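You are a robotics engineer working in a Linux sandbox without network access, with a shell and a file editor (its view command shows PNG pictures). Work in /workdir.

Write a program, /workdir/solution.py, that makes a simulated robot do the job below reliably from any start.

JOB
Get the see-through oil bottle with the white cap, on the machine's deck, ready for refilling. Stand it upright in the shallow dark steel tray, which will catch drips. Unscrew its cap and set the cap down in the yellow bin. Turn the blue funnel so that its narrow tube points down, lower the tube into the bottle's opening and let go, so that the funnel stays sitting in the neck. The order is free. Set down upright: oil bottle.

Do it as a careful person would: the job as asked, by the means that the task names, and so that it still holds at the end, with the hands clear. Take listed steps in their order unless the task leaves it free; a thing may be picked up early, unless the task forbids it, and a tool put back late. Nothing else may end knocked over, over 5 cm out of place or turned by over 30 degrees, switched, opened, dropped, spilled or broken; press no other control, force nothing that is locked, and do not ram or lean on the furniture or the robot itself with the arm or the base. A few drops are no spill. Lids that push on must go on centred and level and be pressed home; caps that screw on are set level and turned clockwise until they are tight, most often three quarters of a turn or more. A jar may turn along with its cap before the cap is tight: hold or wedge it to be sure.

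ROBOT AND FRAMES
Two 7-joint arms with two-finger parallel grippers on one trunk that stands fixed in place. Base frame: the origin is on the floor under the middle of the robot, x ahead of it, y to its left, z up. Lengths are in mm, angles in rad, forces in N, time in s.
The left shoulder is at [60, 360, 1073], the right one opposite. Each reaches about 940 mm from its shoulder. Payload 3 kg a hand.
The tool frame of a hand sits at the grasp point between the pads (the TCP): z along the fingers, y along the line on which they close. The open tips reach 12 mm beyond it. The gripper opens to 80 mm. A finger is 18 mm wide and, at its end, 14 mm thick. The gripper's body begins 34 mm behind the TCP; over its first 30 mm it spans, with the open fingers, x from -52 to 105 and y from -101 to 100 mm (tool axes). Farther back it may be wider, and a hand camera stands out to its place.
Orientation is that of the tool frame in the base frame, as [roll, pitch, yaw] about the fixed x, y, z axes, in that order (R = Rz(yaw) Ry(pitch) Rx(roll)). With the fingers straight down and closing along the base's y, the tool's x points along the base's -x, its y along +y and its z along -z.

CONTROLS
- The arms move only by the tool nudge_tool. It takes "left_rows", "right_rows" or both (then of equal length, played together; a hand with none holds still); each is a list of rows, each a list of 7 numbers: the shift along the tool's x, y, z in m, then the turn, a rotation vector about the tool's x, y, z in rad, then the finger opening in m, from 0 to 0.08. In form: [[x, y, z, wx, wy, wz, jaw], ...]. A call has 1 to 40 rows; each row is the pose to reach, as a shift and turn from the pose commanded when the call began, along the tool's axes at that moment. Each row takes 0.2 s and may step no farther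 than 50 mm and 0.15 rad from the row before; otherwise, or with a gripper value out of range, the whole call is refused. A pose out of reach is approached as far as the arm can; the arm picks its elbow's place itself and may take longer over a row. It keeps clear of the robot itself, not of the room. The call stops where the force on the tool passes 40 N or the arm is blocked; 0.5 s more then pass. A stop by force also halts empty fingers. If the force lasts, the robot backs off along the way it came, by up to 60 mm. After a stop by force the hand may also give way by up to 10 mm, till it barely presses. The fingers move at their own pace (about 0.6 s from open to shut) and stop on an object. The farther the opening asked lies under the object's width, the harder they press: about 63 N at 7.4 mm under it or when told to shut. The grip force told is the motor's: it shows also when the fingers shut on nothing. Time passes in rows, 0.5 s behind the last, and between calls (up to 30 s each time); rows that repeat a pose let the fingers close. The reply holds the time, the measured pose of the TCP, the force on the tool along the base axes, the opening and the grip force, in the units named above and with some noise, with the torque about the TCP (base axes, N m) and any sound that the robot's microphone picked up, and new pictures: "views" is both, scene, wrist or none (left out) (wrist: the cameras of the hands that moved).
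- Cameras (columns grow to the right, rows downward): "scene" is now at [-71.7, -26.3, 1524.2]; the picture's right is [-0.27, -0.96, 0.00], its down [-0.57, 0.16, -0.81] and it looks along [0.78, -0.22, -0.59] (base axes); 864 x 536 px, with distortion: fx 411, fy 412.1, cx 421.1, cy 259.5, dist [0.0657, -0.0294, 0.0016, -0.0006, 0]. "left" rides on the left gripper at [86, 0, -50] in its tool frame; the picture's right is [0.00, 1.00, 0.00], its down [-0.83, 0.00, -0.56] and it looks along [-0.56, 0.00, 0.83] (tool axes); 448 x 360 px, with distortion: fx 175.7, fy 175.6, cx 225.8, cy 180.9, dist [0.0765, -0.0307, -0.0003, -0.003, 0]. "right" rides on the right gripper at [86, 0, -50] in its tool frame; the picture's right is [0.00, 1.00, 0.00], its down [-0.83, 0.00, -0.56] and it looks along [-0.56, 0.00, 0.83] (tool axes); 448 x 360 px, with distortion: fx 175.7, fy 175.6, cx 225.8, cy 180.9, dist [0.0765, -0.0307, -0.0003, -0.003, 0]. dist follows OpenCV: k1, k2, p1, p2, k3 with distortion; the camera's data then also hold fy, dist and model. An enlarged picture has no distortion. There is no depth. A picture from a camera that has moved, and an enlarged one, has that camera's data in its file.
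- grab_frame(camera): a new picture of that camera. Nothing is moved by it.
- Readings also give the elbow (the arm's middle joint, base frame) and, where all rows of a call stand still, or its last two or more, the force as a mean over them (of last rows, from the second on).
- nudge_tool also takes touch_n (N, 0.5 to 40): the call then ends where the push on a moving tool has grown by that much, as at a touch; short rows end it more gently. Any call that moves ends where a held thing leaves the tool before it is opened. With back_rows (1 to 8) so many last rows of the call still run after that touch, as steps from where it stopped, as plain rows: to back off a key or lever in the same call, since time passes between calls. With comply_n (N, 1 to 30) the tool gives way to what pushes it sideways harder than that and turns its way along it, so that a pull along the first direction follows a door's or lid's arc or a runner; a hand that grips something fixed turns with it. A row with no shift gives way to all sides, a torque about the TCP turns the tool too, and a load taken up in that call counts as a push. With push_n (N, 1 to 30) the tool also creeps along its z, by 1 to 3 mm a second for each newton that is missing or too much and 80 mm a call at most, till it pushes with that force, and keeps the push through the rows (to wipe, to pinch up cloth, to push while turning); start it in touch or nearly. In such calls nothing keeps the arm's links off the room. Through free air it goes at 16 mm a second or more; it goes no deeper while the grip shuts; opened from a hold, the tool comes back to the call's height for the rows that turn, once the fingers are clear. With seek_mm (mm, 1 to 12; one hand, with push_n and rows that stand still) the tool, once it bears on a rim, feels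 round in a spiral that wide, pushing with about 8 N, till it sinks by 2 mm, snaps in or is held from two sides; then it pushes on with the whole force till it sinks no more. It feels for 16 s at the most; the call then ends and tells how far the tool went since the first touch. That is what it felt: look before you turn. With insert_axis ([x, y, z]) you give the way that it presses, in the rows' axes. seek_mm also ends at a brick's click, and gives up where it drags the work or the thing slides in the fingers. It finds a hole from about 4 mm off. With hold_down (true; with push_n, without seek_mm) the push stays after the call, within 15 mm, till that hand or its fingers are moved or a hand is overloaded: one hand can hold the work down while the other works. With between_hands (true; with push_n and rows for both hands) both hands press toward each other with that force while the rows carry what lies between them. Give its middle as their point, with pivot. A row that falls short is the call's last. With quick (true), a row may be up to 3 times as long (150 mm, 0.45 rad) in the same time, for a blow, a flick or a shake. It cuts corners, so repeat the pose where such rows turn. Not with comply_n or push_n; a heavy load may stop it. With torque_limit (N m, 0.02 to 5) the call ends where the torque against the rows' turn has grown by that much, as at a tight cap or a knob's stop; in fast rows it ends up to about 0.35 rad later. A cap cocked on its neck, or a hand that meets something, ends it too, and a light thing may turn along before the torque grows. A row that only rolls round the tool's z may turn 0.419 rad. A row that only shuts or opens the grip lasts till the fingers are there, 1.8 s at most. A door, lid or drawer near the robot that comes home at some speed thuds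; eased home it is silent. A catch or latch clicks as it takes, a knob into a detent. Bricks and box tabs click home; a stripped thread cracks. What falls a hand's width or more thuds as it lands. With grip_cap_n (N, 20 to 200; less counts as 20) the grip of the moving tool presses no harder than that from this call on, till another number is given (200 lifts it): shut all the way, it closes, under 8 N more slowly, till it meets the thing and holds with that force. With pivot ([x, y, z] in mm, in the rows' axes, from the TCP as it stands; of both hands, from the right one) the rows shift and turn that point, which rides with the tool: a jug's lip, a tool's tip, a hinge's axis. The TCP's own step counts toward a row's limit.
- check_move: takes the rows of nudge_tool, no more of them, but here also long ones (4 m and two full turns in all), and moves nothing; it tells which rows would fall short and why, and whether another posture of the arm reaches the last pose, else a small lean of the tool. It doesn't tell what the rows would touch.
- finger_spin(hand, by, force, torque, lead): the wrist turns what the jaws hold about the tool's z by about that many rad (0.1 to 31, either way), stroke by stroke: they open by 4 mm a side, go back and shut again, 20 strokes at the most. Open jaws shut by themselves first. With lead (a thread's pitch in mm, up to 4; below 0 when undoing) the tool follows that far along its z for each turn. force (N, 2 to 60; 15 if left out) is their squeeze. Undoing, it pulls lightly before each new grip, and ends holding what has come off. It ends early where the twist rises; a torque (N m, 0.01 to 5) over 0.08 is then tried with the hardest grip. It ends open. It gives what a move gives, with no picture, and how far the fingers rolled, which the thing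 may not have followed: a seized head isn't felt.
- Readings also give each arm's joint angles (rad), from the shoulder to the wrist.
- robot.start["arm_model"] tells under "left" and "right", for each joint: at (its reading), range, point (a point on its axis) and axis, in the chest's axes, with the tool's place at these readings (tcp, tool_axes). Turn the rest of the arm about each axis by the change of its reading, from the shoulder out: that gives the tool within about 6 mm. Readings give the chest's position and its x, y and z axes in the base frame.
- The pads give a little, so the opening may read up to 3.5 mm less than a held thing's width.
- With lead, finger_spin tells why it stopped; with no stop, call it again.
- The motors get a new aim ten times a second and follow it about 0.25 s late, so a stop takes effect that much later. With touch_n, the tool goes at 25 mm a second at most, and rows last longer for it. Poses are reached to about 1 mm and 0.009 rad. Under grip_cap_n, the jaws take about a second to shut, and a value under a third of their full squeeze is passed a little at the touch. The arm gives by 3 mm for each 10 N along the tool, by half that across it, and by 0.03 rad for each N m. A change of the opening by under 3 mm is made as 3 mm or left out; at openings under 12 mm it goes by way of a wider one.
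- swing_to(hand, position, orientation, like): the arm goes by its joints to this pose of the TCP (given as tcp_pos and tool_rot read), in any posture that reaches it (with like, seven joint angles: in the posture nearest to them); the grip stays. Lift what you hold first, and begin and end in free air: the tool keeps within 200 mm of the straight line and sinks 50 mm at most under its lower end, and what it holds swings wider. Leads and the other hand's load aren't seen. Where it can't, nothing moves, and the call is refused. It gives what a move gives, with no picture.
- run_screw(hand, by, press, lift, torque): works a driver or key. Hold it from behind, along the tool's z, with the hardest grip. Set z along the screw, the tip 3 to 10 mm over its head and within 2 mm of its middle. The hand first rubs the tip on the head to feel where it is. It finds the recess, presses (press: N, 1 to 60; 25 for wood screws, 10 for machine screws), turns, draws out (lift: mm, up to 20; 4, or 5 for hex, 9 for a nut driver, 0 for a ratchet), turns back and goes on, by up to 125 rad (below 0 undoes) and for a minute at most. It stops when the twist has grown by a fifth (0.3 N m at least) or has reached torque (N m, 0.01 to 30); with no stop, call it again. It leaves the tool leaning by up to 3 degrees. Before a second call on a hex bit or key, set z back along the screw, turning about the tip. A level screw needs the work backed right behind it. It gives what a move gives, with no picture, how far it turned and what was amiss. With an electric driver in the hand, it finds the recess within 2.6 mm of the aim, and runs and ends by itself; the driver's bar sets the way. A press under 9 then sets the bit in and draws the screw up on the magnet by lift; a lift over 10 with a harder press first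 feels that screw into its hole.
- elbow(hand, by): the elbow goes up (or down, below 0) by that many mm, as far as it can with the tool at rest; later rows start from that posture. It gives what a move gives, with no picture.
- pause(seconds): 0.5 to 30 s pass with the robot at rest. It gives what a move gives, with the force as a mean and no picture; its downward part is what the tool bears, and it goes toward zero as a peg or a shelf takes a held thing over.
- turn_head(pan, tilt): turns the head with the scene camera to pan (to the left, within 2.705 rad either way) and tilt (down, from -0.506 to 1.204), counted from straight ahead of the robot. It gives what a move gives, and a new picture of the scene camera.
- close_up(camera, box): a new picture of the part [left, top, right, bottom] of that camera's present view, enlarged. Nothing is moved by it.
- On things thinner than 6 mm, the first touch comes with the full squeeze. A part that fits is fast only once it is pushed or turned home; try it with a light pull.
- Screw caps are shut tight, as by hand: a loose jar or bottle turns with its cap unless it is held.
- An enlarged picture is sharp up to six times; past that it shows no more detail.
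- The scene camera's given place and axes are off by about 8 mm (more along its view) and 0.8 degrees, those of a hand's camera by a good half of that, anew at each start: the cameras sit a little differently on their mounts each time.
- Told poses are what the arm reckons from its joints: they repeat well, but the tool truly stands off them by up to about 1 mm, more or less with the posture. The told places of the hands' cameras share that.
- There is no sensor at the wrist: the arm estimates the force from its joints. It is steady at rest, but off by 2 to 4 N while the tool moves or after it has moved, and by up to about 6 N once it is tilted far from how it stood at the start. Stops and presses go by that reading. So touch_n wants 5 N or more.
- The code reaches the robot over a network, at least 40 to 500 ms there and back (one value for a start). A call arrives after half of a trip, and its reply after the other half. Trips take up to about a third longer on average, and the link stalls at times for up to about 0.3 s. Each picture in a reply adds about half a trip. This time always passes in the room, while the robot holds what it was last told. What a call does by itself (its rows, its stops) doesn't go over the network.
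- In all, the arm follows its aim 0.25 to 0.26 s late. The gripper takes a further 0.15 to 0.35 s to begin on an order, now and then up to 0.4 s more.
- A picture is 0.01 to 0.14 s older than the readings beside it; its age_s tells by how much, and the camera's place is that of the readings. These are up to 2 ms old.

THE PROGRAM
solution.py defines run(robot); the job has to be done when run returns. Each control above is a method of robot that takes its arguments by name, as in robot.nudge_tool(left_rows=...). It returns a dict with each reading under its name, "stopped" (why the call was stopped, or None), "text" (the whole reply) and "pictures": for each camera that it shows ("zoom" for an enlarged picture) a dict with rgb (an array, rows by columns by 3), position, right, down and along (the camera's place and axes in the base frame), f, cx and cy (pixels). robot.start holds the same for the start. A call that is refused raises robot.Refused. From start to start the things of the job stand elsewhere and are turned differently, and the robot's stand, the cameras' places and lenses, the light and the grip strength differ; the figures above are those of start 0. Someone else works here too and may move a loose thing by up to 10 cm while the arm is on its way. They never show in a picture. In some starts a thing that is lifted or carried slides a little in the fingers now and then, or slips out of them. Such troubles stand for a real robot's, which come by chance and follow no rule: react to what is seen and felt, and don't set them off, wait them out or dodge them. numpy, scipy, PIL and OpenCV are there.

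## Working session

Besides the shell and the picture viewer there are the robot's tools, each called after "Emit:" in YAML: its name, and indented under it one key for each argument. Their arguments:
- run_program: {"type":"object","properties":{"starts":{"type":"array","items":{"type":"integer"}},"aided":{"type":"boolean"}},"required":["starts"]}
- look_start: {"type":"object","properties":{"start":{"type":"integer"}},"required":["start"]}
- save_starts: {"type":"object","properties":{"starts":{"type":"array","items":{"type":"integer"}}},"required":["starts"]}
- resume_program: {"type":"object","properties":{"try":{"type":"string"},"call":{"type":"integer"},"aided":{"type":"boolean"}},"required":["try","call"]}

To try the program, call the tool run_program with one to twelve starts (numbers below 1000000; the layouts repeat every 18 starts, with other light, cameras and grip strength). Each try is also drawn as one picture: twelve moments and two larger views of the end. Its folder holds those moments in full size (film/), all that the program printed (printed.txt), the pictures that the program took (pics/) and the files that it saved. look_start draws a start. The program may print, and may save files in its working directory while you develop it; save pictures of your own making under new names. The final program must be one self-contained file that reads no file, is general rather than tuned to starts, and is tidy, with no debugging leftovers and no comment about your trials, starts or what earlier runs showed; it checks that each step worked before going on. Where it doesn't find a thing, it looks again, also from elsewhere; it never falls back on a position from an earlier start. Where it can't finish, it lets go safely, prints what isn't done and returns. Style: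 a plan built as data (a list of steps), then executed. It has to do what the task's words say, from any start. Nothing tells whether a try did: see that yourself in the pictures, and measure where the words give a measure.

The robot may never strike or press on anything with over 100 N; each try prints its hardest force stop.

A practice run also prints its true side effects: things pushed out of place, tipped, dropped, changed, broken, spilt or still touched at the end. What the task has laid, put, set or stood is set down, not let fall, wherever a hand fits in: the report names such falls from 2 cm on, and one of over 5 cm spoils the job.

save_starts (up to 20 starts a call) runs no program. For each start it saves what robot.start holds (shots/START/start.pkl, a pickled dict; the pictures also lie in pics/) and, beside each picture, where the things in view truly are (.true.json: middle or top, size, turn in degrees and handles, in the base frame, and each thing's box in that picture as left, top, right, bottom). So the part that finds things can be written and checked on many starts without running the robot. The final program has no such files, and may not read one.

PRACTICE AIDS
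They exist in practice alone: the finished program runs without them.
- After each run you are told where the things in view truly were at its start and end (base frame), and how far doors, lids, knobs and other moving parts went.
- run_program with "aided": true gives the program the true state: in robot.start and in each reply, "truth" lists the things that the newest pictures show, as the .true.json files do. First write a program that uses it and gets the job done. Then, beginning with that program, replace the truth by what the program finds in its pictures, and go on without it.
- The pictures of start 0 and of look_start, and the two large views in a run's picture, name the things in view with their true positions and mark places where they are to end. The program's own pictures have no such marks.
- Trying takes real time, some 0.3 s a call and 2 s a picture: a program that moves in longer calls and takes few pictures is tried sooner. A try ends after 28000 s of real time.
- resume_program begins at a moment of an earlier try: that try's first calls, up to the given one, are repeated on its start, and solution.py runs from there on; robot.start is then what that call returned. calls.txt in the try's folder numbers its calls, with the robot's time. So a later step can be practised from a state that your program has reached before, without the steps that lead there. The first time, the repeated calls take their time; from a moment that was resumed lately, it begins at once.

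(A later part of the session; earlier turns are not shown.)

```bash
cd /workdir && cat src/a_head.py src/b_geo.py src/c_arm.py
```

```text
"""Get the oil bottle ready for refilling.

The right hand stands the bottle in the tray, unscrews the cap while the left hand holds
the bottle, and sets the cap down in the bin. It then takes the funnel by its tube, turns
it over and passes it to the left hand, which lowers it into the neck by its rim.

Lengths are in mm. Headings, pitches and rolls are in degrees, all other angles in rad.
"""
import math
from collections import Counter, namedtuple
from contextlib import suppress
from functools import cache
from itertools import islice, product

import cv2
import numpy as np
from scipy.spatial import cKDTree
from scipy.spatial.transform import Rotation

UP = np.array([0.0, 0.0, 1.0])

# The machine. Its frame lies on the deck, under the middle of the yellow housing's front.
DECK = 860.0
HOUSING_WIDTH, HOUSING_LOW, HOUSING_HIGH = 682.0, 169.0, 642.0
HOUSING_X, RISER_X, DECK_EDGE_X = -13.0, 37.0, -333.0

# Round things as (radius, height) outlines; open boxes as length, width and height.
BOTTLE = np.array([(36, 0), (36, 112), (14.5, 168), (17, 178), (17, 201)], float)
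FUNNEL = np.array([(57.5, 0), (8.5, 70), (6, 125)], float)
CAP = np.array([(17, -8), (17, 8)], float)
OUTLINES = {"bottle": BOTTLE, "funnel": FUNNEL, "cap": CAP}
RESTING_TILTS = {"bottle": [(0, 8)], "funnel": [(0, 12), (100, 126)], "cap": [(0, 180)]}
BOXES = {"tray": (200.0, 300.0, 40.0), "bin": (200.0, 160.0, 100.0)}
BOX_FLOOR = 4.0
CAP_HEIGHT = 193.0      # of the cap's middle over the bottle's foot
TOP_GRIP = 198.0        # where the fingers take the cap on the bottle
NECK_HEIGHT = 198.0
FUNNEL_SEAT = 68.0      # from the funnel's mouth to where its cone bears on the neck
CONE = math.radians(35)
EMPTY_WIDTH = 1.0       # shut fingers that read less than this hold nothing


class Trouble(Exception):
    """A step cannot go on as planned."""


# ---------------------------------------------------------------- geometry

def unit(v):
    return np.asarray(v, float) / np.linalg.norm(v)


def turn(vector):
    """The rotation matrix of a rotation vector."""
    x, y, z = vector
    angle = math.sqrt(x * x + y * y + z * z) + 1e-12
    K = np.array([[0, -z, y], [z, 0, -x], [-y, x, 0]]) / angle
    return np.eye(3) + math.sin(angle) * K + (1 - math.cos(angle)) * K @ K


def turn_vector(R):
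    return Rotation.from_matrix(R).as_rotvec()


def yawed(degrees):
    return turn(UP * math.radians(degrees))


def axes(z, x):
    """The rotation with this z axis, and its x axis as near to x as can be."""
    z = unit(z)
    x = unit(x - z * (z @ x))
    return np.column_stack([x, np.cross(z, x), z])


def pointing(heading, pitch, roll=180):
    """Fingers along a heading, pitched down. The camera is on top at roll 0, below at 180."""
    return yawed(heading) @ turn([0, math.radians(90 + pitch), 0]) @ yawed(roll + 180)


def heading_of(v):
    return math.degrees(math.atan2(v[1], v[0]))


class Pose:
    """A place and a rotation."""

    def __init__(self, p, R=np.eye(3)):
        self.p, self.R = np.array(p, float), np.array(R, float)
        self.x, self.y, self.z = self.R.T

    def __call__(self, points):
        return np.asarray(points) @ self.R.T + self.p

    def __matmul__(self, other):
        return Pose(self(other.p), self.R @ other.R)

    def inverse(self):
        return Pose(-self.R.T @ self.p, self.R.T)

    def shifted(self, shift):
        return Pose(self.p + shift, self.R)

    def raised(self, height):
        return self.shifted(height * UP)

    def backed(self, distance):
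        return self.shifted(-distance * self.z)

    def distance(self, other):
        return float(np.linalg.norm(self.p - other.p))

    def angle(self, other):
        return float(np.linalg.norm(turn_vector(self.R.T @ other.R)))


def glide(a, b, step=35.0, long_way=False):
    """Poses on the straight line from a to b. The hand rolls the short or the long way."""
    axis = np.cross(a.z, b.z)
    swing = axis * math.atan2(np.linalg.norm(axis), a.z @ b.z) / (np.linalg.norm(axis) + 1e-12)
    roll = heading_of((turn(swing) @ a.R).T @ b.x)
    if long_way:
        roll -= math.copysign(360, roll)
    angle = math.hypot(np.linalg.norm(swing), math.radians(roll))
    count = max(1, math.ceil(a.distance(b) / step), math.ceil(angle / 0.12))
    return [Pose(a.p + t * (b.p - a.p), turn(t * swing) @ a.R @ yawed(t * roll))
            for t in np.arange(1, count + 1) / count]


def through(poses, step=35.0):
    return [pose for a, b in zip(poses, poses[1:]) for pose in glide(a, b, step)]


def block(*spans, pitch=12.0):
    """Points on the faces of a box, given its x, y and z spans."""
    ticks = [np.linspace(a, b, math.ceil(abs(b - a) / pitch) + 1) for a, b in spans]
    points = np.array(list(product(*ticks)))
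    return points[np.isclose(points[:, :, None], spans).any(axis=(1, 2))]


def rings(outline, count=16):
    """Points on the circles of a round thing."""
    angles = np.arange(count) * 2 * math.pi / count
    return np.array([(r * math.cos(a), r * math.sin(a), h) for r, h in outline for a in angles])


def skin(name):
    """Points all over a round thing."""
    radius, height = OUTLINES[name].T
    levels = np.union1d(height, np.arange(height[0], height[-1], 18))
    return rings(zip(np.interp(levels, height, radius), levels))


GRIPPER_BODY = np.vstack([
    block((-20, 20), (-90, 90), (-100, -34)),
    block((-16, 16), (-101, 101), (-104, -35)),
    block((-31, 31), (-31, 31), (-100, -85)),
    block((-25, 25), (-97, 97), (-143, -105)),
    block((-52, -30), (-16, 16), (-82, -47)),
    Pose([94, 0, -63], turn([0, -0.594, 0]))(block((-13, 13), (-13, 13), (-13, 13))),
    np.linspace([90, 0, -60], [25, 0, -97], 8)])
FINGER = np.vstack([block((-9, 9), (0, 14), (-7, 12)), block((-10, 10), (10, 26), (-34, -20))])


def hand_points(jaw):
    """Points on the hand, in the tool frame."""
    finger = FINGER + [0, jaw / 2, 0]
    return np.vstack([GRIPPER_BODY, finger, finger * [1, -1, 1]])


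def upright(pose):
    return pose.z[2] > 0.98


def in_neck(bottle):
    """The pose of the funnel when it sits in the bottle's neck."""
    return Pose(bottle.raised(NECK_HEIGHT + FUNNEL_SEAT).p, np.diag([1, -1, -1]))


def outside_box(name, points):
    """How far points in a box's frame lie outside its walls (below 0: inside)."""
    length, width, _ = BOXES[name]
    return np.maximum(abs(points[..., 0]) - length / 2, abs(points[..., 1]) - width / 2)


def gaps(name, pose, points):
    """About how far each point is from a thing."""
    local = pose.inverse()(points)
    x, y, z = local.T
    if name == "machine":
        deck = np.maximum(z, DECK_EDGE_X - x)
        return np.minimum.reduce([deck, RISER_X - x, np.maximum(HOUSING_X - x, HOUSING_LOW - z)])
    if name in BOXES:
        across, above = abs(outside_box(name, local)) - 4, z - BOXES[name][2]
    else:
        radius, height = OUTLINES[name].T
        across = 0.85 * (np.hypot(x, y) - np.interp(z, height, radius))
        above = np.maximum(z - height[-1], height[0] - z)
    corner = np.hypot(np.maximum(across, 0), np.maximum(above, 0))
    return corner + np.minimum(np.maximum(across, above), 0)


# ---------------------------------------------------------------- arms

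class Link:
    """The robot and its latest readings."""

    def __init__(self, robot):
        self.robot = robot
        self.readings = dict(robot.start)

    def call(self, control, **arguments):
        try:
            reply = getattr(self.robot, control)(**arguments)
        except self.robot.Refused as refusal:
            raise Trouble(f"{control} was refused: {refusal}") from None
        self.readings.update(reply)
        return reply


class Chain:
    """The joints of one arm, to foresee where a path takes them."""

    ELBOW_STRAIGHT = 0.47

    def __init__(self, start, side):
        model = start["arm_model"][side]
        chest = Pose(start["chest position"], np.transpose(start["chest axes"]))
        self.zero = np.array(model["at"])
        self.low, self.high = np.transpose(model["range"])
        self.low[3] = self.ELBOW_STRAIGHT
        self.axes = [unit(chest.R @ axis) for axis in model["axis"]]
        self.points = chest(model["point"])
        self.tool = chest @ Pose(model["tcp"], axes(model["tool_axes"][2], np.array(model["tool_axes"][0])))
        self.shoulder = self.points[0]
        self.inward = 1 if side == "right" else -1

    def place(self, q):
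        """Each joint's axis and point, and the tool's pose."""
        p, R, joints = np.zeros(3), np.eye(3), []
        for axis, point, angle in zip(self.axes, self.points, q - self.zero):
            joints.append((R @ axis, R @ point + p))
            R = R @ turn(axis * angle)
            p = joints[-1][1] - R @ point
        return (*np.swapaxes(joints, 0, 1), Pose(p, R) @ self.tool)

    def follow(self, q, path):
        """The joint angles along a path, or None if it leaves the reach."""
        postures = []
        for goal in path:
            for _ in range(12):
                joint_axes, points, tool = self.place(q)
                error = np.r_[(goal.p - tool.p) / 300, turn_vector(goal.R @ tool.R.T)]
                if abs(error).max() < 0.002:
                    break
                J = np.c_[np.cross(joint_axes, tool.p - points) / 300, joint_axes].T
                change = J.T @ np.linalg.solve(J @ J.T + 0.001 * np.eye(6), error)
                q = np.clip(q + change * min(1, 0.3 / abs(change).max()), self.low, self.high)
            else:
                return None
            postures.append(q)
        return postures

    def spans(self, places, R):
        """Whether the arm is long enough to put the tool, so turned, at these places."""
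        wrist = places - 207 * R[:, 2] - self.shoulder
        along = wrist @ R[:, 2]
        return np.hypot(along, np.sqrt((wrist ** 2).sum(-1) - along ** 2) - 88) < 715

    def slack(self, postures):
        """The least angle left to a joint's end."""
        return float(np.minimum(postures - self.low, self.high - postures).min())

    def balls(self, q):
        """Centres and radii of balls that cover the forearm and wrist."""
        joint_axes, points, tool = self.place(q)
        elbow, wrist = points[3], points[5]
        plate = 80 * self.inward * joint_axes[5]
        forearm = wrist + 130 * joint_axes[4] * np.sign(joint_axes[4] @ (elbow - wrist))
        centres = [elbow, (elbow + forearm) / 2, forearm, wrist, wrist + plate, forearm + 0.7 * plate,
                   tool.backed(248).p, tool.backed(190).p, tool.backed(135).p]
        return np.array(centres), np.array([75, 65, 60, 55, 48, 48, 60, 50, 50])


class Arm:
    """One arm: its readings, its moves and the planning of its paths."""

    def __init__(self, link, side, things):
        self.link, self.side, self.things = link, side, things
        self.chain = Chain(link.readings, side)
        camera = link.readings["pictures"][side]
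        view = np.column_stack([camera["right"], camera["down"], camera["along"]])
        self.mount = self.pose.inverse() @ Pose(camera["position"], view)
        self.aim = self.pose
        self.jaw = min(80.0, self.width)
        self.other = None
        self.load = None        # the name of the held thing
        self.inhand = None      # its pose in the tool frame

    def reading(self, name):
        return np.array(self.link.readings[f"{self.side}_{name}"], float)

    @property
    def pose(self):
        return Pose(self.reading("tcp_pos"), Rotation.from_euler("xyz", self.reading("tool_rot")).as_matrix())

    @property
    def width(self):
        return float(self.reading("gripper_width"))

    @property
    def joints(self):
        return self.reading("joint angles")

    def heading_to(self, point):
        return heading_of(point - self.chain.shoulder)

    def hold(self, name):
        """Note that a thing now goes with the hand."""
        self.load, self.inhand = name, self.pose.inverse() @ self.things[name]

    def play(self, path, touch=None, firm=False):
        """Move through the poses; tell whether a touch ended the move.

        A firm move, in contact, counts from the pose last commanded, not the one measured.
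        """
        if not firm:
            self.aim = self.pose
        options = {"touch_n": touch} if touch else {}
        while path:
            back = self.aim.inverse()
            count = next((k for k, pose in enumerate(path[:40]) if self.aim.angle(pose) > 2.8), 40)
            part, path = path[:count], path[count:]
            rows = [[*(shift.p / 1000), *turn_vector(shift.R), self.jaw / 1000]
                    for shift in (back @ pose for pose in part)]
            reply = self.link.call("nudge_tool", **{f"{self.side}_rows": np.array(rows).tolist()}, **options)
            stop = reply["stopped"]
            short = self.pose.distance(part[-1]) > 4 or self.pose.angle(part[-1]) > 0.04
            if short and "out of reach" in reply["text"]:
                stop = stop or "its goal is out of reach"
            self.aim = self.pose if stop else part[-1]
            self.mind_load(lost="left the tool" in (stop or ""))
            if stop and "as much as was asked" in stop:
                return True
            if stop:
                raise Trouble(f"the {self.side} hand stopped: {stop}")
        return False

    def mind_load(self, lost):
        """Let the load's pose follow the hand, as long as the fingers are not empty."""
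        name = self.load
        if name and (lost or self.width < EMPTY_WIDTH):
            self.load = None
            del self.things[name]
            raise Trouble(f"the {name} has slipped out of the {self.side} hand")
        if name:
            self.things[name] = self.pose @ self.inhand

    def move(self, *goals, step=30.0, touch=None, firm=False):
        return self.play(through([self.aim if firm else self.pose, *goals], step), touch, firm)

    def feel(self, goal, step, touch):
        """Move on till something is in the way; a touch counts if it comes again at the same place."""
        last = None
        for _ in range(5):
            if not self.move(goal, step=step, touch=touch) or (last and self.pose.distance(last) < 1.5):
                return
            last = self.pose
            self.move(last.shifted(2 * unit(last.p - goal.p)))

    def set_down(self, goal, limit, beyond=8):
        """Lower the load till it rests. If that is not within the limit of the goal, rise again."""
        above = self.pose
        try:
            self.feel(goal.raised(-beyond), step=4, touch=6)
            if self.pose.distance(goal) > limit:
                raise Trouble(f"the {self.load} has caught on something")
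        except Trouble:
            self.move(above, step=8)
            raise

    def play_roomiest(self, ways):
        """Of the ways within reach, take the first of those that keep farthest from things."""
        def tightness(way):
            return sum(max(0.0, 10 - self.clearance([pose])) ** 2 for pose in way)

        ways = [way for way in ways if self.chain.follow(self.joints, way)]
        if ways:
            self.play(min(ways, key=tightness))

    def lift(self):
        """Take the load straight off its support, then on up."""
        self.move(self.pose.raised(10), step=5)
        shifts = [np.zeros(3), *rings([(30, 0), (60, 0)], 8)]
        self.play_roomiest([glide(self.pose, self.pose.raised(45).shifted(shift), 10) for shift in shifts])

    def withdraw(self):
        """Take the empty fingers back and up from a thing."""
        start = self.pose
        self.play_roomiest([through([start, start.backed(back), start.backed(back).raised(rise)], 10)
                            for back, rise in ((75, 10), (45, 50), (20, 80), (0, 90))])

    def grip(self, jaw):
        """Set the opening and wait for the fingers."""
        self.jaw = jaw
        self.play([self.aim] * 4, firm=True)
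        return self.width

    def release(self, jaw):
        """Open by degrees, as a thin wall may cling to a pad for a while."""
        self.load = None
        for opening in np.arange(jaw, min(jaw - 1, self.width + 6), -12)[::-1]:
            self.grip(opening)

    def clearance(self, path, postures=(), jaw=None, ignore=()):
        """The least gap that the hand, its load and the arm leave to the things and the other arm."""
        points = hand_points(max(self.width, self.jaw) if jaw is None else jaw)
        if self.load:
            points = np.vstack([points, self.inhand(skin(self.load))])
        points = np.vstack([pose(points) for pose in path])
        radii = np.zeros(len(points))
        for q in postures:
            centres, sizes = self.chain.balls(q)
            points, radii = np.vstack([points, centres]), np.r_[radii, sizes - 8]
        found = [gaps(name, pose, points) for name, pose in self.things.items() if name not in (self.load, *ignore)]
        hand = cKDTree(self.other.pose(hand_points(self.other.width)))
        found.append(hand.query(points, distance_upper_bound=130)[0] - 10)
        for centre, size in zip(*self.other.chain.balls(self.other.joints)):
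            found.append(np.linalg.norm(points - centre, axis=1) - size - 5)
        return float((np.min(found, axis=0) - radii).min())

    def route(self, goal, then=(), gap=15.0, slack=0.2, step=35.0):
        """A clear path to the goal from which the joints can go on through further poses."""
        start, joints = self.pose, self.joints
        at_goal = self.clearance([goal])
        if at_goal < 4 or not all(self.chain.spans(pose.p, pose.R) for pose in (goal, *then)):
            return None
        gap = min(gap, self.clearance([start]) - 1, at_goal - 1)
        slack = min(slack, self.chain.slack(joints) - 0.02)
        arm_gap = min(gap, 5, self.clearance([start], [joints]) - 1)
        for level, long_way in product((0, 1040, 1130, 1200, 1270), (False, True)):
            first, last = (self.lifted(pose, level) for pose in (start, goal))
            path = glide(first, last, step, long_way)
            if level:
                path = glide(start, first, step) + path + glide(last, goal, step)
            if self.clearance(through([start, *path], 14)) < gap:
                continue
            postures = self.chain.follow(joints, path + through([goal, *then]))
            if postures and self.chain.slack(postures) >= slack and self.clearance([goal], postures[::2]) >= arm_gap:
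                return path
        return None

    def lifted(self, pose, level):
        """The pose raised to a level, and drawn in where that would stretch the arm."""
        rise = max(0.0, level - pose.p[2])
        out = (pose.p - self.chain.shoulder) * [1, 1, 0]
        return pose.raised(rise).shifted(-unit(out) * (0.35 * rise if np.linalg.norm(out) > 800 else 0))

    def try_go(self, goal, then=(), step=35.0):
        """Move to the goal by a clear path; tell whether there was one."""
        path = self.route(goal, then, step=step) or self.route(goal, then, gap=6, slack=0.05, step=step)
        if path:
            self.play(path)
        return bool(path)

    def go(self, goal, then=(), step=35.0):
        if not self.try_go(goal, then, step):
            raise Trouble(f"the {self.side} hand finds no clear way")

    def carry_level(self, place, level):
        """Take the load over a place without tilting it, if there is a way: a thing that falls flat does not roll."""
        swing = yawed(self.heading_to(place) - self.heading_to(self.pose.p))
        self.try_go(self.lifted(Pose(place, swing @ self.pose.R), level))

    def unwind(self, goal):
        """Move to the goal with all joints turning evenly, into a posture like the arm's first one."""
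        chain = self.chain
        from_first = chain.follow(chain.zero, glide(chain.tool, goal))
        if not from_first:
            raise Trouble(f"the {self.side} hand cannot reach its goal")
        postures = np.linspace(self.joints, from_first[-1], 41)[1:]
        path = [chain.place(q)[2] for q in postures]
        if self.clearance(path, postures) < 10:
            raise Trouble(f"the {self.side} hand finds no clear way")
        for q, pose in zip(postures[7::8], path[7::8]):
            self.link.call("swing_to", hand=self.side, position=pose.p.tolist(), like=q.tolist(),
                           orientation=Rotation.from_matrix(pose.R).as_euler("xyz").tolist())
        self.aim = self.pose
```

```bash
cd /workdir && cat src/z_log.py; ls runs/054_start421; sed -n 1,400p runs/054_start421/printed.txt | cut -c1-200 | grep -n -A22 "== set the cap"
```

```text
import pickle as _pickle, time as _time
np.set_printoptions(precision=1,suppress=True,linewidth=200)
_NAMES={'bottle':'lube oil bottle','cap':'lube oil bottle cap','funnel':'funnel','tray':'purge tray','bin':'yellow regrind bin'}
_f=[None]
def note(*a):
    if _f[0] is None: _f[0]=open('log.txt','w')
    print(*a,file=_f[0],flush=True)
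_call=Link.call
def _logged(s,control,**a):
    rep=_call(s,control,**a)
    s.n=getattr(s,'n',0)+1
    l=s.readings
    if control=='nudge_tool':
        h='left' if 'left_rows' in a else 'right'
        extra=[x for x in rep['text'].split('\n') if not x.startswith(('left_','right_','clock','chest','head pan','left joints allow','right joints allow'))]
        note(f"{s.n} {h[0]} t{l['clock']} n{len(a[h+'_rows'])} {l[h+'_tcp_pos']} F{l[h+'_contact_force']} w{l[h+'_gripper_width']}/{l[h+'_grasp_force']} q{np.round(l[h+'_joint angles'],2).tolist()}".replace(', ',' '),*( ['>>',*[e[:200] for e in extra]] if extra else []))
    seen=s.__dict__.setdefault('seen',{})
    for t in rep.get('truth') or []:
        if 'tilt' in t:
            o=seen.get(t['name'])
            if o is None or np.linalg.norm(np.subtract(o['centre'],t['centre']))>2.5 or abs(o['tilt']-t['tilt'])>2:
                note('      *',t['name'],t['centre'],t['yaw'],t['tilt'])
            seen[t['name']]=t
    if control in('grab_frame','close_up'):
        last={k:v for k,v in l.items() if k not in('pictures','arm_model','text')}
        _pickle.dump({'pic':list(rep['pictures'].values())[0],'last':last},open(f"v{s.n:03d}_{a['camera']}{'_zoom'*(control=='close_up')}.pkl",'wb'))
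    return rep
Link.call=_logged
_accept=Sight.accept
def _acc(s,pictures,name,fits):
    ok=_accept(s,pictures,name,fits); fits=sorted(fits,key=lambda f:-f[0]); t=s.link.seen.get(_NAMES.get(name)); err=''
    if fits:
        q,p=fits[0]; p=s.things[name] if ok else p
        second=max([a for a,b in fits if b.distance(p)>15],default=0); tilt=math.degrees(math.acos(np.clip(p.z[2],-1,1)))
        if t:
            c=p({'bottle':[0,0,99],'funnel':[10,0,62.5],'cap':[0,0,0],'tray':[0,0,20],'bin':[0,0,50]}[name])
            err=f"err {c-t['centre']} dtilt {tilt-t['tilt']:.1f}"+(' BAD' if ok and np.linalg.norm(c-t['centre'])>6 else '')
        note(f"   {s.link.n} see {name} x{len(pictures)} {'ok' if ok else 'NO'} q{q:.2f}/{second:.2f} n{len(fits)} {p.p} tilt {tilt:.1f} yaw {heading_of(p.x):.0f} {err}")
    return ok
Sight.accept=_acc
_cal=Sight.calibrate
_bf=best_fit
def best_fit(*a):
    r=_bf(*a); note('   cal',round(r[0],2),r[1].p); return r
def _dump(job):
    _pickle.dump(dict(things={k:(v.p,v.R) for k,v in job.things.items()},capped=job.capped,arms={a.side:dict(mount=(a.mount.p,a.mount.R),load=a.load,inhand=a.inhand and (a.inhand.p,a.inhand.R),jaw=a.jaw) for a in (job.left,job.right)},readings={k:v for k,v in job.link.readings.items() if k!='truth'}),open(f"s{getattr(job.link,'n',0):03d}.pkl",'wb'))
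_attempt=attempt
def attempt(job,step,count):
    _dump(job); t=_time.process_time(); _attempt(job,step,count); note('cpu',round(_time.process_time()-t,1))
_sb=Job.step_back
def _sb2(job):
    _dump(job); _sb(job)
Job.step_back=_sb2

import os as _os
def _queue():
    try:
        lines=open('/workdir/dev/queue.txt').read().split('\n'); open('/workdir/dev/queue.txt','w').write('\n'.join(lines[1:])); return lines[0].split()
    except OSError as e: return []
_prov=[]
_play=Arm.play
def _play2(s,path,touch=None,firm=False):
    if _prov and s.load==_prov[0] and s.side[0]==_prov[1] and len(path)>=9 and not touch and not firm:
        name,_,x,y,h,tilt,yaw=_prov; _prov.clear(); x,y,h,tilt,yaw=map(float,(x,y,h,tilt,yaw))
        m=s.things['machine'].p[0]
        for sg,(dx,dy) in product((1,-1),((0,0),(0,-40),(0,40),(-40,0),(40,0),(0,-80),(0,80),(-60,-60),(60,60),(-80,0),(-80,60),(0,140))):
            R=turn(yawed(yaw)@[0,math.radians(sg*tilt),0])@s.pose.R; pts=s.inhand(skin(name))@R.T
            if s.try_go(Pose(np.array([m+x+dx,y+dy,DECK+h])-[*pts.mean(0)[:2],pts[:,2].min()],R)): break
        else: note('NO PROVOKE'); raise Trouble('x')
        note('PROVOKED DROP')
        s.link.call('nudge_tool',**{s.side+'_rows':[[0]*6+[(s.width+12)/1000]]*4+[[0,0,-0.02,0,0,0,0.06],[0,0,-0.04,0,0,0,0.06]]}); return _play(s,[s.pose]*4)
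    return _play(s,path,touch,firm)
Arm.play=_play2
_run=run
def run(robot):
    _prov.extend(_queue()); note('provoke',_prov); _run(robot)

_shifts={}
def _wrap(fn,names):
    def f(job):
        for n in names:
            if n in _shifts:
                if _shifts[n][2]==99:
                    _shifts.pop(n); job.sight.doubted.update(('machine','tray','bin','bottle','funnel')); raise Trouble('DOUBT')
                dx,dy,yaw=_shifts.pop(n); t=job.things[n]; job.things[n]=Pose(t.p+[dx,dy,0],yawed(yaw)@t.R); note('SHIFTED',n,dx,dy,yaw)
        return fn(job)
    return f
for _k,_n in ((1,('bottle','tray')),(3,('bin',)),(4,('funnel',))):
    PLAN[_k]=PLAN[_k]._replace(do=_wrap(PLAN[_k].do,_n))
def run(robot):
    q=_queue(); note('provoke',q)
    if q and q[0]=='shift':
        for k in range(1,len(q),4): _shifts[q[k]]=tuple(map(float,q[k+1:k+4]))
    else: _prov.extend(q)
    _run(robot)

_bc=PLAN[3].do
def _bc2(job):
    _bc(job)
    if 'recap' in _shifts:
        _shifts.pop('recap'); job.capped=True; job.sight.looks['bottle']=LOOKS['bottle']; del job.things['cap']; note('RECAP')
PLAN[3]=PLAN[3]._replace(do=_bc2)
calls.txt
film
film.png
log.txt
pics
printed.txt
s000.pkl
s013.pkl
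s038.pkl
s085.pkl
s094.pkl
s115.pkl
s134.pkl
solution.py
v003_right.pkl
v006_right_zoom.pkl
v011_left_zoom.pkl
v015_right.pkl
v017_right.pkl
v019_left.pkl
v022_right.pkl
v025_right.pkl
v030_right.pkl
v031_left.pkl
v037_right.pkl
v040_left.pkl
v043_left.pkl
v045_right.pkl
v084_left.pkl
v088_right.pkl
v094_right.pkl
v096_right.pkl
v099_right.pkl
v104_right.pkl
v106_left.pkl
v107_right.pkl
v110_left.pkl
v111_right.pkl
v116_left.pkl
v119_left.pkl
v120_right.pkl
v122_left.pkl
v123_right.pkl
v133_left.pkl
v134_right.pkl
```

```bash
cd /workdir && for r in runs/054*; do echo $r; grep -A40 "== set the cap" $r/log.txt | awk '/== turn the funnel/{exit} {print}' | grep -E " r t.* w(4[0-9]|5[0-9])" | head -1 | cut -c1-90; done; grep -A30 "== set the cap" runs/054_start421/log.txt | cut -c1-190
```

```text
runs/054_start405
85 r t209.7 n4 [788.0 -392.8 905.4] F[-1.3 0.1 1.9] w46.4/0.0 q[-0.04 0.62 0.03 1.72 -0.82
runs/054_start409
85 r t212.8 n4 [945.2 -407.4 922.9] F[1.5 -0.5 -0.8] w46.5/0.0 q[-0.26 1.2 0.37 0.77 0.09 
runs/054_start421
91 r t216.1 n4 [845.0 -452.8 909.6] F[-1.1 -0.2 2.1] w46.5/0.0 q[-0.19 0.83 0.05 1.32 0.38
runs/054_start422
85 r t196.2 n4 [795.2 -465.8 902.7] F[2.0 -1.4 0.8] w46.2/0.1 q[-0.45 0.99 0.4 1.03 0.01 1
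runs/054_start423
85 r t201.0 n4 [789.1 -394.9 905.4] F[4.0 -0.3 -1.5] w46.3/0.1 q[-0.05 0.62 0.03 1.72 -0.8
runs/054_start424
91 r t224.7 n4 [733.4 -471.6 905.3] F[1.4 0.0 1.2] w46.5/0.1 q[-0.27 0.65 0.28 1.61 -0.83 
runs/054_start425
91 r t227.4 n4 [729.1 -548.1 904.6] F[-0.8 -0.3 1.0] w46.7/0.1 q[-0.39 0.83 0.29 1.25 -0.4
runs/054_start426
97 r t216.5 n4 [832.6 -397.9 907.2] F[0.6 1.9 0.1] w46.4/0.0 q[-0.02 0.91 0.08 1.12 -0.51 
runs/054_start427
85 r t203.7 n4 [918.8 -404.1 918.5] F[1.9 1.0 1.7] w46.4/0.1 q[-0.25 1.14 0.32 0.8 0.11 0.
runs/054_start428
91 r t219.3 n4 [923.6 -627.9 935.9] F[0.0 -0.4 -0.5] w46.6/0.0 q[-0.3 1.2 0.01 0.73 -0.1 0
runs/054_start429
95 r t237.6 n4 [884.8 -452.6 932.7] F[2.0 -0.7 1.8] w46.2/0.0 q[-0.14 1.07 0.08 0.79 -0.12
runs/054_start430
85 r t192.9 n4 [851.2 -406.7 908.8] F[-0.6 -0.1 0.6] w46.2/0.1 q[-0.35 0.86 0.34 1.32 0.07
== set the cap down in the bin
86 r t199.2 n19 [831.4 -498.8 1072.2] F[-0.9 2.1 2.0] w32.5/68.1 q[-0.52 0.53 0.37 1.58 0.62 0.52 -1.17]
      * lube oil bottle cap [832.0, -498.0, 1070.0] -109.0 1
87 r t207.4 n9 [845.7 -455.8 1029.0] F[0.7 -1.2 1.1] w32.5/67.7 q[-0.19 0.7 0.02 1.23 0.34 0.98 0.08]
      * lube oil bottle cap [846.0, -455.0, 1027.0] -147.0 39
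   88 see bin x1 ok q1.08/0.00 n1 [ 830.8 -496.8  861. ] tilt 0.0 yaw 50 err [-1.2  0.2  1. ] dtilt 0.0
89 r t208.9 n1 [843.6 -453.8 999.6] F[0.2 0.7 0.2] w32.5/67.5 q[-0.19 0.71 0.03 1.3 0.35 0.9 0.06]
      * lube oil bottle cap [844.0, -453.0, 997.0] -148.0 39
90 r t214.2 n23 [845.0 -452.8 909.5] F[-1.1 -0.2 2.0] w32.5/67.4 q[-0.19 0.83 0.05 1.32 0.38 0.77 0.0]
      * lube oil bottle cap [845.0, -452.0, 907.0] -147.0 39
91 r t216.1 n4 [845.0 -452.8 909.6] F[-1.1 -0.2 2.1] w46.5/0.0 q[-0.19 0.83 0.05 1.32 0.38 0.77 0.0]
      * lube oil bottle cap [852.0, -457.0, 881.0] -147.0 90
92 r t218.6 n9 [845.5 -456.5 1029.0] F[0.2 0.8 1.4] w46.5/0.0 q[-0.19 0.7 0.02 1.23 0.33 0.98 0.08]
93 r t224.6 n23 [808.0 -456.8 1003.4] F[0.5 -0.3 2.1] w46.5/0.1 q[-0.03 0.56 -0.03 1.55 -0.69 0.8 -1.72]
   94 see bin x1 ok q1.09/0.00 n1 [ 832.4 -496.9  861.2] tilt 0.0 yaw 50 err [0.4 0.1 1.2] dtilt 0.0
   94 see cap x1 NO q0.40/0.19 n5 [ 855.2 -459.9  872. ] tilt 0.0 yaw 0 err [ 3.2 -2.9 -9. ] dtilt -90.0
   94 see cap x1 ok q0.75/0.23 n5 [ 852.4 -455.4  878.2] tilt 91.5 yaw -62 err [ 0.4  1.6 -2.8] dtilt 1.5
cpu 8.4
== turn the funnel over
95 r t231.3 n19 [852.5 -185.6 1027.9] F[0.8 0.5 2.1] w43.4/0.1 q[0.1 0.62 0.14 1.61 0.06 0.14 -0.18]
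   96 see funnel x1 ok q1.10/0.00 n1 [ 901.  -168.7  860. ] tilt 0.0 yaw 93 err [ 0.5 -0.7  0.5] dtilt 0.0
97 r t234.2 n4 [871.9 -176.7 990.5] F[-0.9 1.7 2.4] w43.4/0.0 q[0.13 0.74 0.12 1.51 0.05 0.12 -0.18]
98 r t236.7 n9 [899.7 -168.9 960.4] F[-0.7 0.4 2.2] w43.4/0.0 q[0.13 0.89 0.13 1.33 0.04 0.14 -0.19]
   99 see funnel x1 ok q1.04/0.00 n1 [ 900.6 -168.2  860.1] tilt 0.0 yaw 93 err [ 0.1 -0.2  0.6] dtilt 0.0
100 r t239.3 n4 [899.8 -169.1 960.5] F[0.4 0.7 2.7] w16.2/68.7 q[0.13 0.89 0.13 1.34 0.04 0.14 -0.19]
101 r t240.4 n2 [900.5 -169.1 970.9] F[1.2 -0.3 0.9] w16.2/68.0 q[0.13 0.87 0.13 1.33 0.04 0.16 -0.18]
      * funnel [901.0, -159.0, 933.0] 94.0 0
102 r t242.5 n5 [900.5 -168.9 1015.3] F[-0.2 0.3 0.9] w16.2/67.8 q[0.13 0.8 0.12 1.33 0.04 0.22 -0.18]
      * funnel [901.0, -158.0, 978.0] 94.0 0
103 r t248.1 n24 [714.1 -196.4 1101.3] F[-2.8 0.5 2.9] w16.2/67.8 q[-0.96 0.43 1.18 2.01 1.46 0.61 0.97]
      * funnel [740.0, -171.0, 1116.0] -23.0 120
```

Emit:
run_program:
  starts: [512,513,514,515,516,517,518,519,520,521,522,523]
  aided: false

```text
start 512: the program ran to its end; ended at 314 s after 134 calls; force stops 0; side effects: none; picture: runs/056_start512/film.png
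truly, at the start (base frame, mm): lube oil bottle middle [909.0, -129.0, 959.0], turned -6.0 degrees; purge tray middle [790.0, 150.0, 880.0], turned 0.0 degrees; yellow regrind bin middle [805.0, -499.0, 910.0], turned -74.0 degrees; funnel middle [760.0, -70.0, 922.0], turned -90.0 degrees; oil bottle top [909.0, -129.0, 864.0], turned -6.0 degrees; lube oil bottle cap middle [909.0, -129.0, 1053.0], turned -6.0 degrees
truly, at the end (base frame, mm): lube oil bottle middle [742.0, 114.0, 963.0], turned 12.0 degrees; purge tray middle [790.0, 150.0, 880.0], turned 0.0 degrees; yellow regrind bin middle [805.0, -499.0, 910.0], turned -74.0 degrees; funnel middle [732.0, 114.0, 1070.0], turned -175.0 degrees; oil bottle top [742.0, 114.0, 868.0], turned 12.0 degrees; work gloves middle [768.0, 448.0, 873.0], turned -85.0 degrees
truly, parts that move: injection unit slides from 0 (shut) to 240 (open) mm: 0 at the start, 0 to 0 on the way, 0 at the end
Done.

start 513: the program ran to its end; ended at 454 s after 202 calls; force stops 0; side effects: none; picture: runs/056_start513/film.png
truly, at the start (base frame, mm): lube oil bottle middle [692.0, -79.0, 959.0], turned 68.0 degrees; purge tray middle [851.0, 109.0, 880.0], turned -86.0 degrees; yellow regrind bin middle [744.0, -347.0, 910.0], turned -5.0 degrees; funnel middle [877.0, -119.0, 922.0], turned -29.0 degrees; oil bottle top [692.0, -79.0, 864.0], turned 68.0 degrees; lube oil bottle cap middle [692.0, -79.0, 1053.0], turned 68.0 degrees
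truly, at the end (base frame, mm): lube oil bottle middle [783.0, 57.0, 963.0], turned 65.0 degrees; purge tray middle [851.0, 109.0, 880.0], turned -86.0 degrees; yellow regrind bin middle [744.0, -347.0, 910.0], turned -5.0 degrees; funnel middle [785.0, 67.0, 1070.0], turned 78.0 degrees; oil bottle top [783.0, 57.0, 868.0], turned 65.0 degrees; work gloves middle [768.0, 448.0, 873.0], turned -85.0 degrees
truly, parts that move: injection unit slides from 0 (shut) to 240 (open) mm: 0 at the start, 0 to 0 on the way, 0 at the end
While trying to unscrew the cap: the right hand stopped: stopped in row 1 (right hand): the held thing left the tool; the commanded pose is now the measured one.
Done.

start 514: the program ran to its end; ended at 324 s after 143 calls; force stops 0; side effects: none; picture: runs/056_start514/film.png
truly, at the start (base frame, mm): lube oil bottle middle [900.0, -132.0, 959.0], turned 120.0 degrees; purge tray middle [760.0, 165.0, 880.0], turned -81.0 degrees; yellow regrind bin middle [742.0, -408.0, 910.0], turned 124.0 degrees; funnel middle [760.0, -70.0, 922.0], turned -90.0 degrees; oil bottle top [900.0, -132.0, 864.0], turned 120.0 degrees; lube oil bottle cap middle [900.0, -132.0, 1053.0], turned 120.0 degrees
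truly, at the end (base frame, mm): lube oil bottle middle [732.0, 131.0, 963.0], turned 141.0 degrees; purge tray middle [760.0, 165.0, 880.0], turned -81.0 degrees; yellow regrind bin middle [742.0, -408.0, 910.0], turned 124.0 degrees; funnel middle [731.0, 141.0, 1070.0], turned 93.0 degrees; oil bottle top [732.0, 131.0, 868.0], turned 141.0 degrees; work gloves middle [768.0, 448.0, 873.0], turned -85.0 degrees; lube oil bottle cap middle [759.0, -480.0, 872.0], turned 92.0 degrees
truly, parts that move: injection unit slides from 0 (shut) to 240 (open) mm: 0 at the start, 0 to 0 on the way, 0 at the end
Done.

start 515: the program ran to its end; ended at 300 s after 139 calls; force stops 0; side effects: none; picture: runs/056_start515/film.png
truly, at the start (base frame, mm): lube oil bottle middle [743.0, -326.0, 959.0], turned -16.0 degrees; purge tray middle [790.0, 200.0, 880.0], turned 0.0 degrees; yellow regrind bin middle [760.0, -529.0, 910.0], turned 32.0 degrees; funnel middle [766.0, -135.0, 922.0], turned 118.0 degrees; oil bottle top [743.0, -326.0, 864.0], turned -16.0 degrees; lube oil bottle cap middle [743.0, -326.0, 1053.0], turned -16.0 degrees
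truly, at the end (base frame, mm): lube oil bottle middle [743.0, 123.0, 963.0], turned 19.0 degrees; purge tray middle [790.0, 200.0, 880.0], turned 0.0 degrees; yellow regrind bin middle [760.0, -529.0, 910.0], turned 32.0 degrees; funnel middle [745.0, 114.0, 1070.0], turned -74.0 degrees; oil bottle top [743.0, 123.0, 868.0], turned 19.0 degrees; lube oil bottle cap middle [735.0, -550.0, 881.0], turned -100.0 degrees; work gloves middle [768.0, 498.0, 873.0], turned -85.0 degrees
truly, parts that move: injection unit slides from 0 (shut) to 240 (open) mm: 0 at the start, 0 to 0 on the way, 0 at the end
Done.

start 516: the program ran to its end; ended at 395 s after 167 calls; force stops 0; side effects: none; picture: runs/056_start516/film.png
truly, at the start (base frame, mm): lube oil bottle middle [948.0, -171.0, 959.0], turned 87.0 degrees; purge tray middle [891.0, 176.0, 880.0], turned -87.0 degrees; yellow regrind bin middle [828.0, -356.0, 910.0], turned 97.0 degrees; funnel middle [810.0, -20.0, 922.0], turned -90.0 degrees; oil bottle top [948.0, -171.0, 864.0], turned 87.0 degrees
truly, at the end (base frame, mm): lube oil bottle middle [786.0, 121.0, 963.0], turned 108.0 degrees; purge tray middle [891.0, 176.0, 880.0], turned -87.0 degrees; yellow regrind bin middle [828.0, -356.0, 910.0], turned 97.0 degrees; funnel middle [776.0, 120.0, 1070.0], turned -177.0 degrees; oil bottle top [786.0, 121.0, 868.0], turned 108.0 degrees
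truly, parts that move: injection unit slides from 0 (shut) to 240 (open) mm: 0 at the start, 0 to 0 on the way, 0 at the end
While trying to unscrew the cap: the bottle is not to be seen.
Done.

start 517: the program ran to its end; ended at 312 s after 134 calls; force stops 0; side effects: none; picture: runs/056_start517/film.png
truly, at the start (base frame, mm): lube oil bottle middle [778.0, -368.0, 959.0], turned -9.0 degrees; purge tray middle [840.0, 150.0, 880.0], turned 0.0 degrees; yellow regrind bin middle [941.0, -451.0, 910.0], turned 79.0 degrees; funnel middle [941.0, -236.0, 922.0], turned 39.0 degrees; oil bottle top [778.0, -368.0, 864.0], turned -9.0 degrees; lube oil bottle cap middle [778.0, -368.0, 1053.0], turned -9.0 degrees
truly, at the end (base frame, mm): lube oil bottle middle [790.0, 54.0, 963.0], turned 21.0 degrees; purge tray middle [840.0, 150.0, 880.0], turned 0.0 degrees; yellow regrind bin middle [941.0, -451.0, 910.0], turned 79.0 degrees; funnel middle [800.0, 55.0, 1070.0], turned 7.0 degrees; oil bottle top [790.0, 54.0, 868.0], turned 21.0 degrees
truly, parts that move: injection unit slides from 0 (shut) to 240 (open) mm: 0 at the start, 0 to 0 on the way, 0 at the end
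Done.

start 518: the program ran to its end; ended at 321 s after 140 calls; force stops 0; side effects: none; picture: runs/056_start518/film.png
truly, at the start (base frame, mm): lube oil bottle middle [810.0, -251.0, 959.0], turned 126.0 degrees; purge tray middle [890.0, 100.0, 880.0], turned 0.0 degrees; yellow regrind bin middle [919.0, -591.0, 910.0], turned -45.0 degrees; funnel middle [860.0, -120.0, 922.0], turned -90.0 degrees; oil bottle top [810.0, -251.0, 864.0], turned 126.0 degrees; lube oil bottle cap middle [810.0, -251.0, 1053.0], turned 126.0 degrees
truly, at the end (base frame, mm): lube oil bottle middle [844.0, 36.0, 963.0], turned 139.0 degrees; purge tray middle [890.0, 100.0, 880.0], turned 0.0 degrees; yellow regrind bin middle [919.0, -591.0, 910.0], turned -45.0 degrees; funnel middle [844.0, 46.0, 1070.0], turned 89.0 degrees; oil bottle top [844.0, 36.0, 868.0], turned 139.0 degrees
Done.

start 519: the program ran to its end; ended at 346 s after 139 calls; force stops 0; side effects: none; picture: runs/056_start519/film.png
truly, at the start (base frame, mm): lube oil bottle middle [888.0, -201.0, 959.0], turned -73.0 degrees; purge tray middle [840.0, 150.0, 880.0], turned 0.0 degrees; yellow regrind bin middle [916.0, -460.0, 910.0], turned 8.0 degrees; funnel middle [746.0, -148.0, 922.0], turned 89.0 degrees; oil bottle top [888.0, -201.0, 864.0], turned -73.0 degrees; lube oil bottle cap middle [888.0, -201.0, 1053.0], turned -73.0 degrees
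truly, at the end (base frame, mm): lube oil bottle middle [789.0, 47.0, 963.0], turned -58.0 degrees; purge tray middle [840.0, 150.0, 880.0], turned 0.0 degrees; yellow regrind bin middle [916.0, -460.0, 910.0], turned 8.0 degrees; funnel middle [796.0, 39.0, 1070.0], turned -52.0 degrees; oil bottle top [789.0, 47.0, 868.0], turned -58.0 degrees
truly, parts that move: injection unit slides from 0 (shut) to 240 (open) mm: 0 at the start, 0 to 0 on the way, 0 at the end
Done.

start 520: the program ran to its end; ended at 341 s after 154 calls; force stops 0; side effects: none; picture: runs/056_start520/film.png
truly, at the start (base frame, mm): lube oil bottle middle [925.0, -218.0, 959.0], turned 97.0 degrees; purge tray middle [808.0, 179.0, 880.0], turned -86.0 degrees; yellow regrind bin middle [837.0, -448.0, 910.0], turned 54.0 degrees; funnel middle [778.0, -155.0, 922.0], turned 89.0 degrees; oil bottle top [925.0, -218.0, 864.0], turned 97.0 degrees
truly, at the end (base frame, mm): lube oil bottle middle [729.0, 142.0, 963.0], turned 135.0 degrees; purge tray middle [808.0, 179.0, 880.0], turned -86.0 degrees; yellow regrind bin middle [837.0, -448.0, 910.0], turned 54.0 degrees; funnel middle [736.0, 135.0, 1069.0], turned -45.0 degrees; oil bottle top [729.0, 142.0, 868.0], turned 135.0 degrees; work gloves middle [768.0, 498.0, 873.0], turned -85.0 degrees
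truly, parts that move: injection unit slides from 0 (shut) to 240 (open) mm: 0 at the start, 0 to 0 on the way, 0 at the end
While trying to turn the funnel over: the funnel has slipped out of the right hand.
Done.

start 521: the program ran to its end; ended at 336 s after 139 calls; force stops 0; side effects: none; picture: runs/056_start521/film.png
truly, at the start (base frame, mm): lube oil bottle middle [929.0, -105.0, 959.0], turned 11.0 degrees; purge tray middle [840.0, 100.0, 880.0], turned 0.0 degrees; yellow regrind bin middle [803.0, -560.0, 910.0], turned -86.0 degrees; funnel middle [810.0, -120.0, 922.0], turned -90.0 degrees; oil bottle top [929.0, -105.0, 864.0], turned 11.0 degrees
truly, at the end (base frame, mm): lube oil bottle middle [794.0, 51.0, 963.0], turned 30.0 degrees; purge tray middle [840.0, 100.0, 880.0], turned 0.0 degrees; yellow regrind bin middle [803.0, -560.0, 910.0], turned -86.0 degrees; funnel middle [794.0, 61.0, 1070.0], turned 89.0 degrees; oil bottle top [794.0, 51.0, 868.0], turned 30.0 degrees
truly, parts that move: injection unit slides from 0 (shut) to 240 (open) mm: 0 at the start, 0 to 0 on the way, 0 at the end
Done.

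start 522: the program ran to its end; ended at 286 s after 139 calls; force stops 0; side effects: none; picture: runs/056_start522/film.png
truly, at the start (base frame, mm): lube oil bottle middle [868.0, -199.0, 959.0], turned -148.0 degrees; purge tray middle [890.0, 150.0, 880.0], turned 0.0 degrees; yellow regrind bin middle [863.0, -490.0, 910.0], turned -123.0 degrees; funnel middle [860.0, -70.0, 922.0], turned -90.0 degrees; oil bottle top [868.0, -199.0, 864.0], turned -148.0 degrees; lube oil bottle cap middle [868.0, -199.0, 1053.0], turned -148.0 degrees
truly, at the end (base frame, mm): lube oil bottle middle [843.0, 56.0, 963.0], turned -135.0 degrees; purge tray middle [890.0, 150.0, 880.0], turned 0.0 degrees; yellow regrind bin middle [863.0, -490.0, 910.0], turned -123.0 degrees; funnel middle [833.0, 56.0, 1070.0], turned 179.0 degrees; oil bottle top [843.0, 56.0, 868.0], turned -135.0 degrees
truly, parts that move: injection unit slides from 0 (shut) to 240 (open) mm: 0 at the start, 0 to 0 on the way, 0 at the end
Done.

start 523: the program ran to its end; ended at 360 s after 139 calls; force stops 0; side effects: none; picture: runs/056_start523/film.png
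truly, at the start (base frame, mm): lube oil bottle middle [880.0, -216.0, 959.0], turned -148.0 degrees; purge tray middle [749.0, 78.0, 880.0], turned -91.0 degrees; yellow regrind bin middle [842.0, -487.0, 910.0], turned -147.0 degrees; funnel middle [678.0, -183.0, 922.0], turned -100.0 degrees; oil bottle top [880.0, -216.0, 864.0], turned -148.0 degrees
truly, at the end (base frame, mm): lube oil bottle middle [743.0, 84.0, 963.0], turned -128.0 degrees; purge tray middle [749.0, 78.0, 880.0], turned -91.0 degrees; yellow regrind bin middle [842.0, -487.0, 910.0], turned -148.0 degrees; funnel middle [733.0, 85.0, 1070.0], turned 178.0 degrees; oil bottle top [743.0, 84.0, 868.0], turned -128.0 degrees; work gloves middle [768.0, 398.0, 873.0], turned -85.0 degrees
truly, parts that move: injection unit slides from 0 (shut) to 240 (open) mm: 0 at the start, 0 to 0 on the way, 0 at the end
Done.
```

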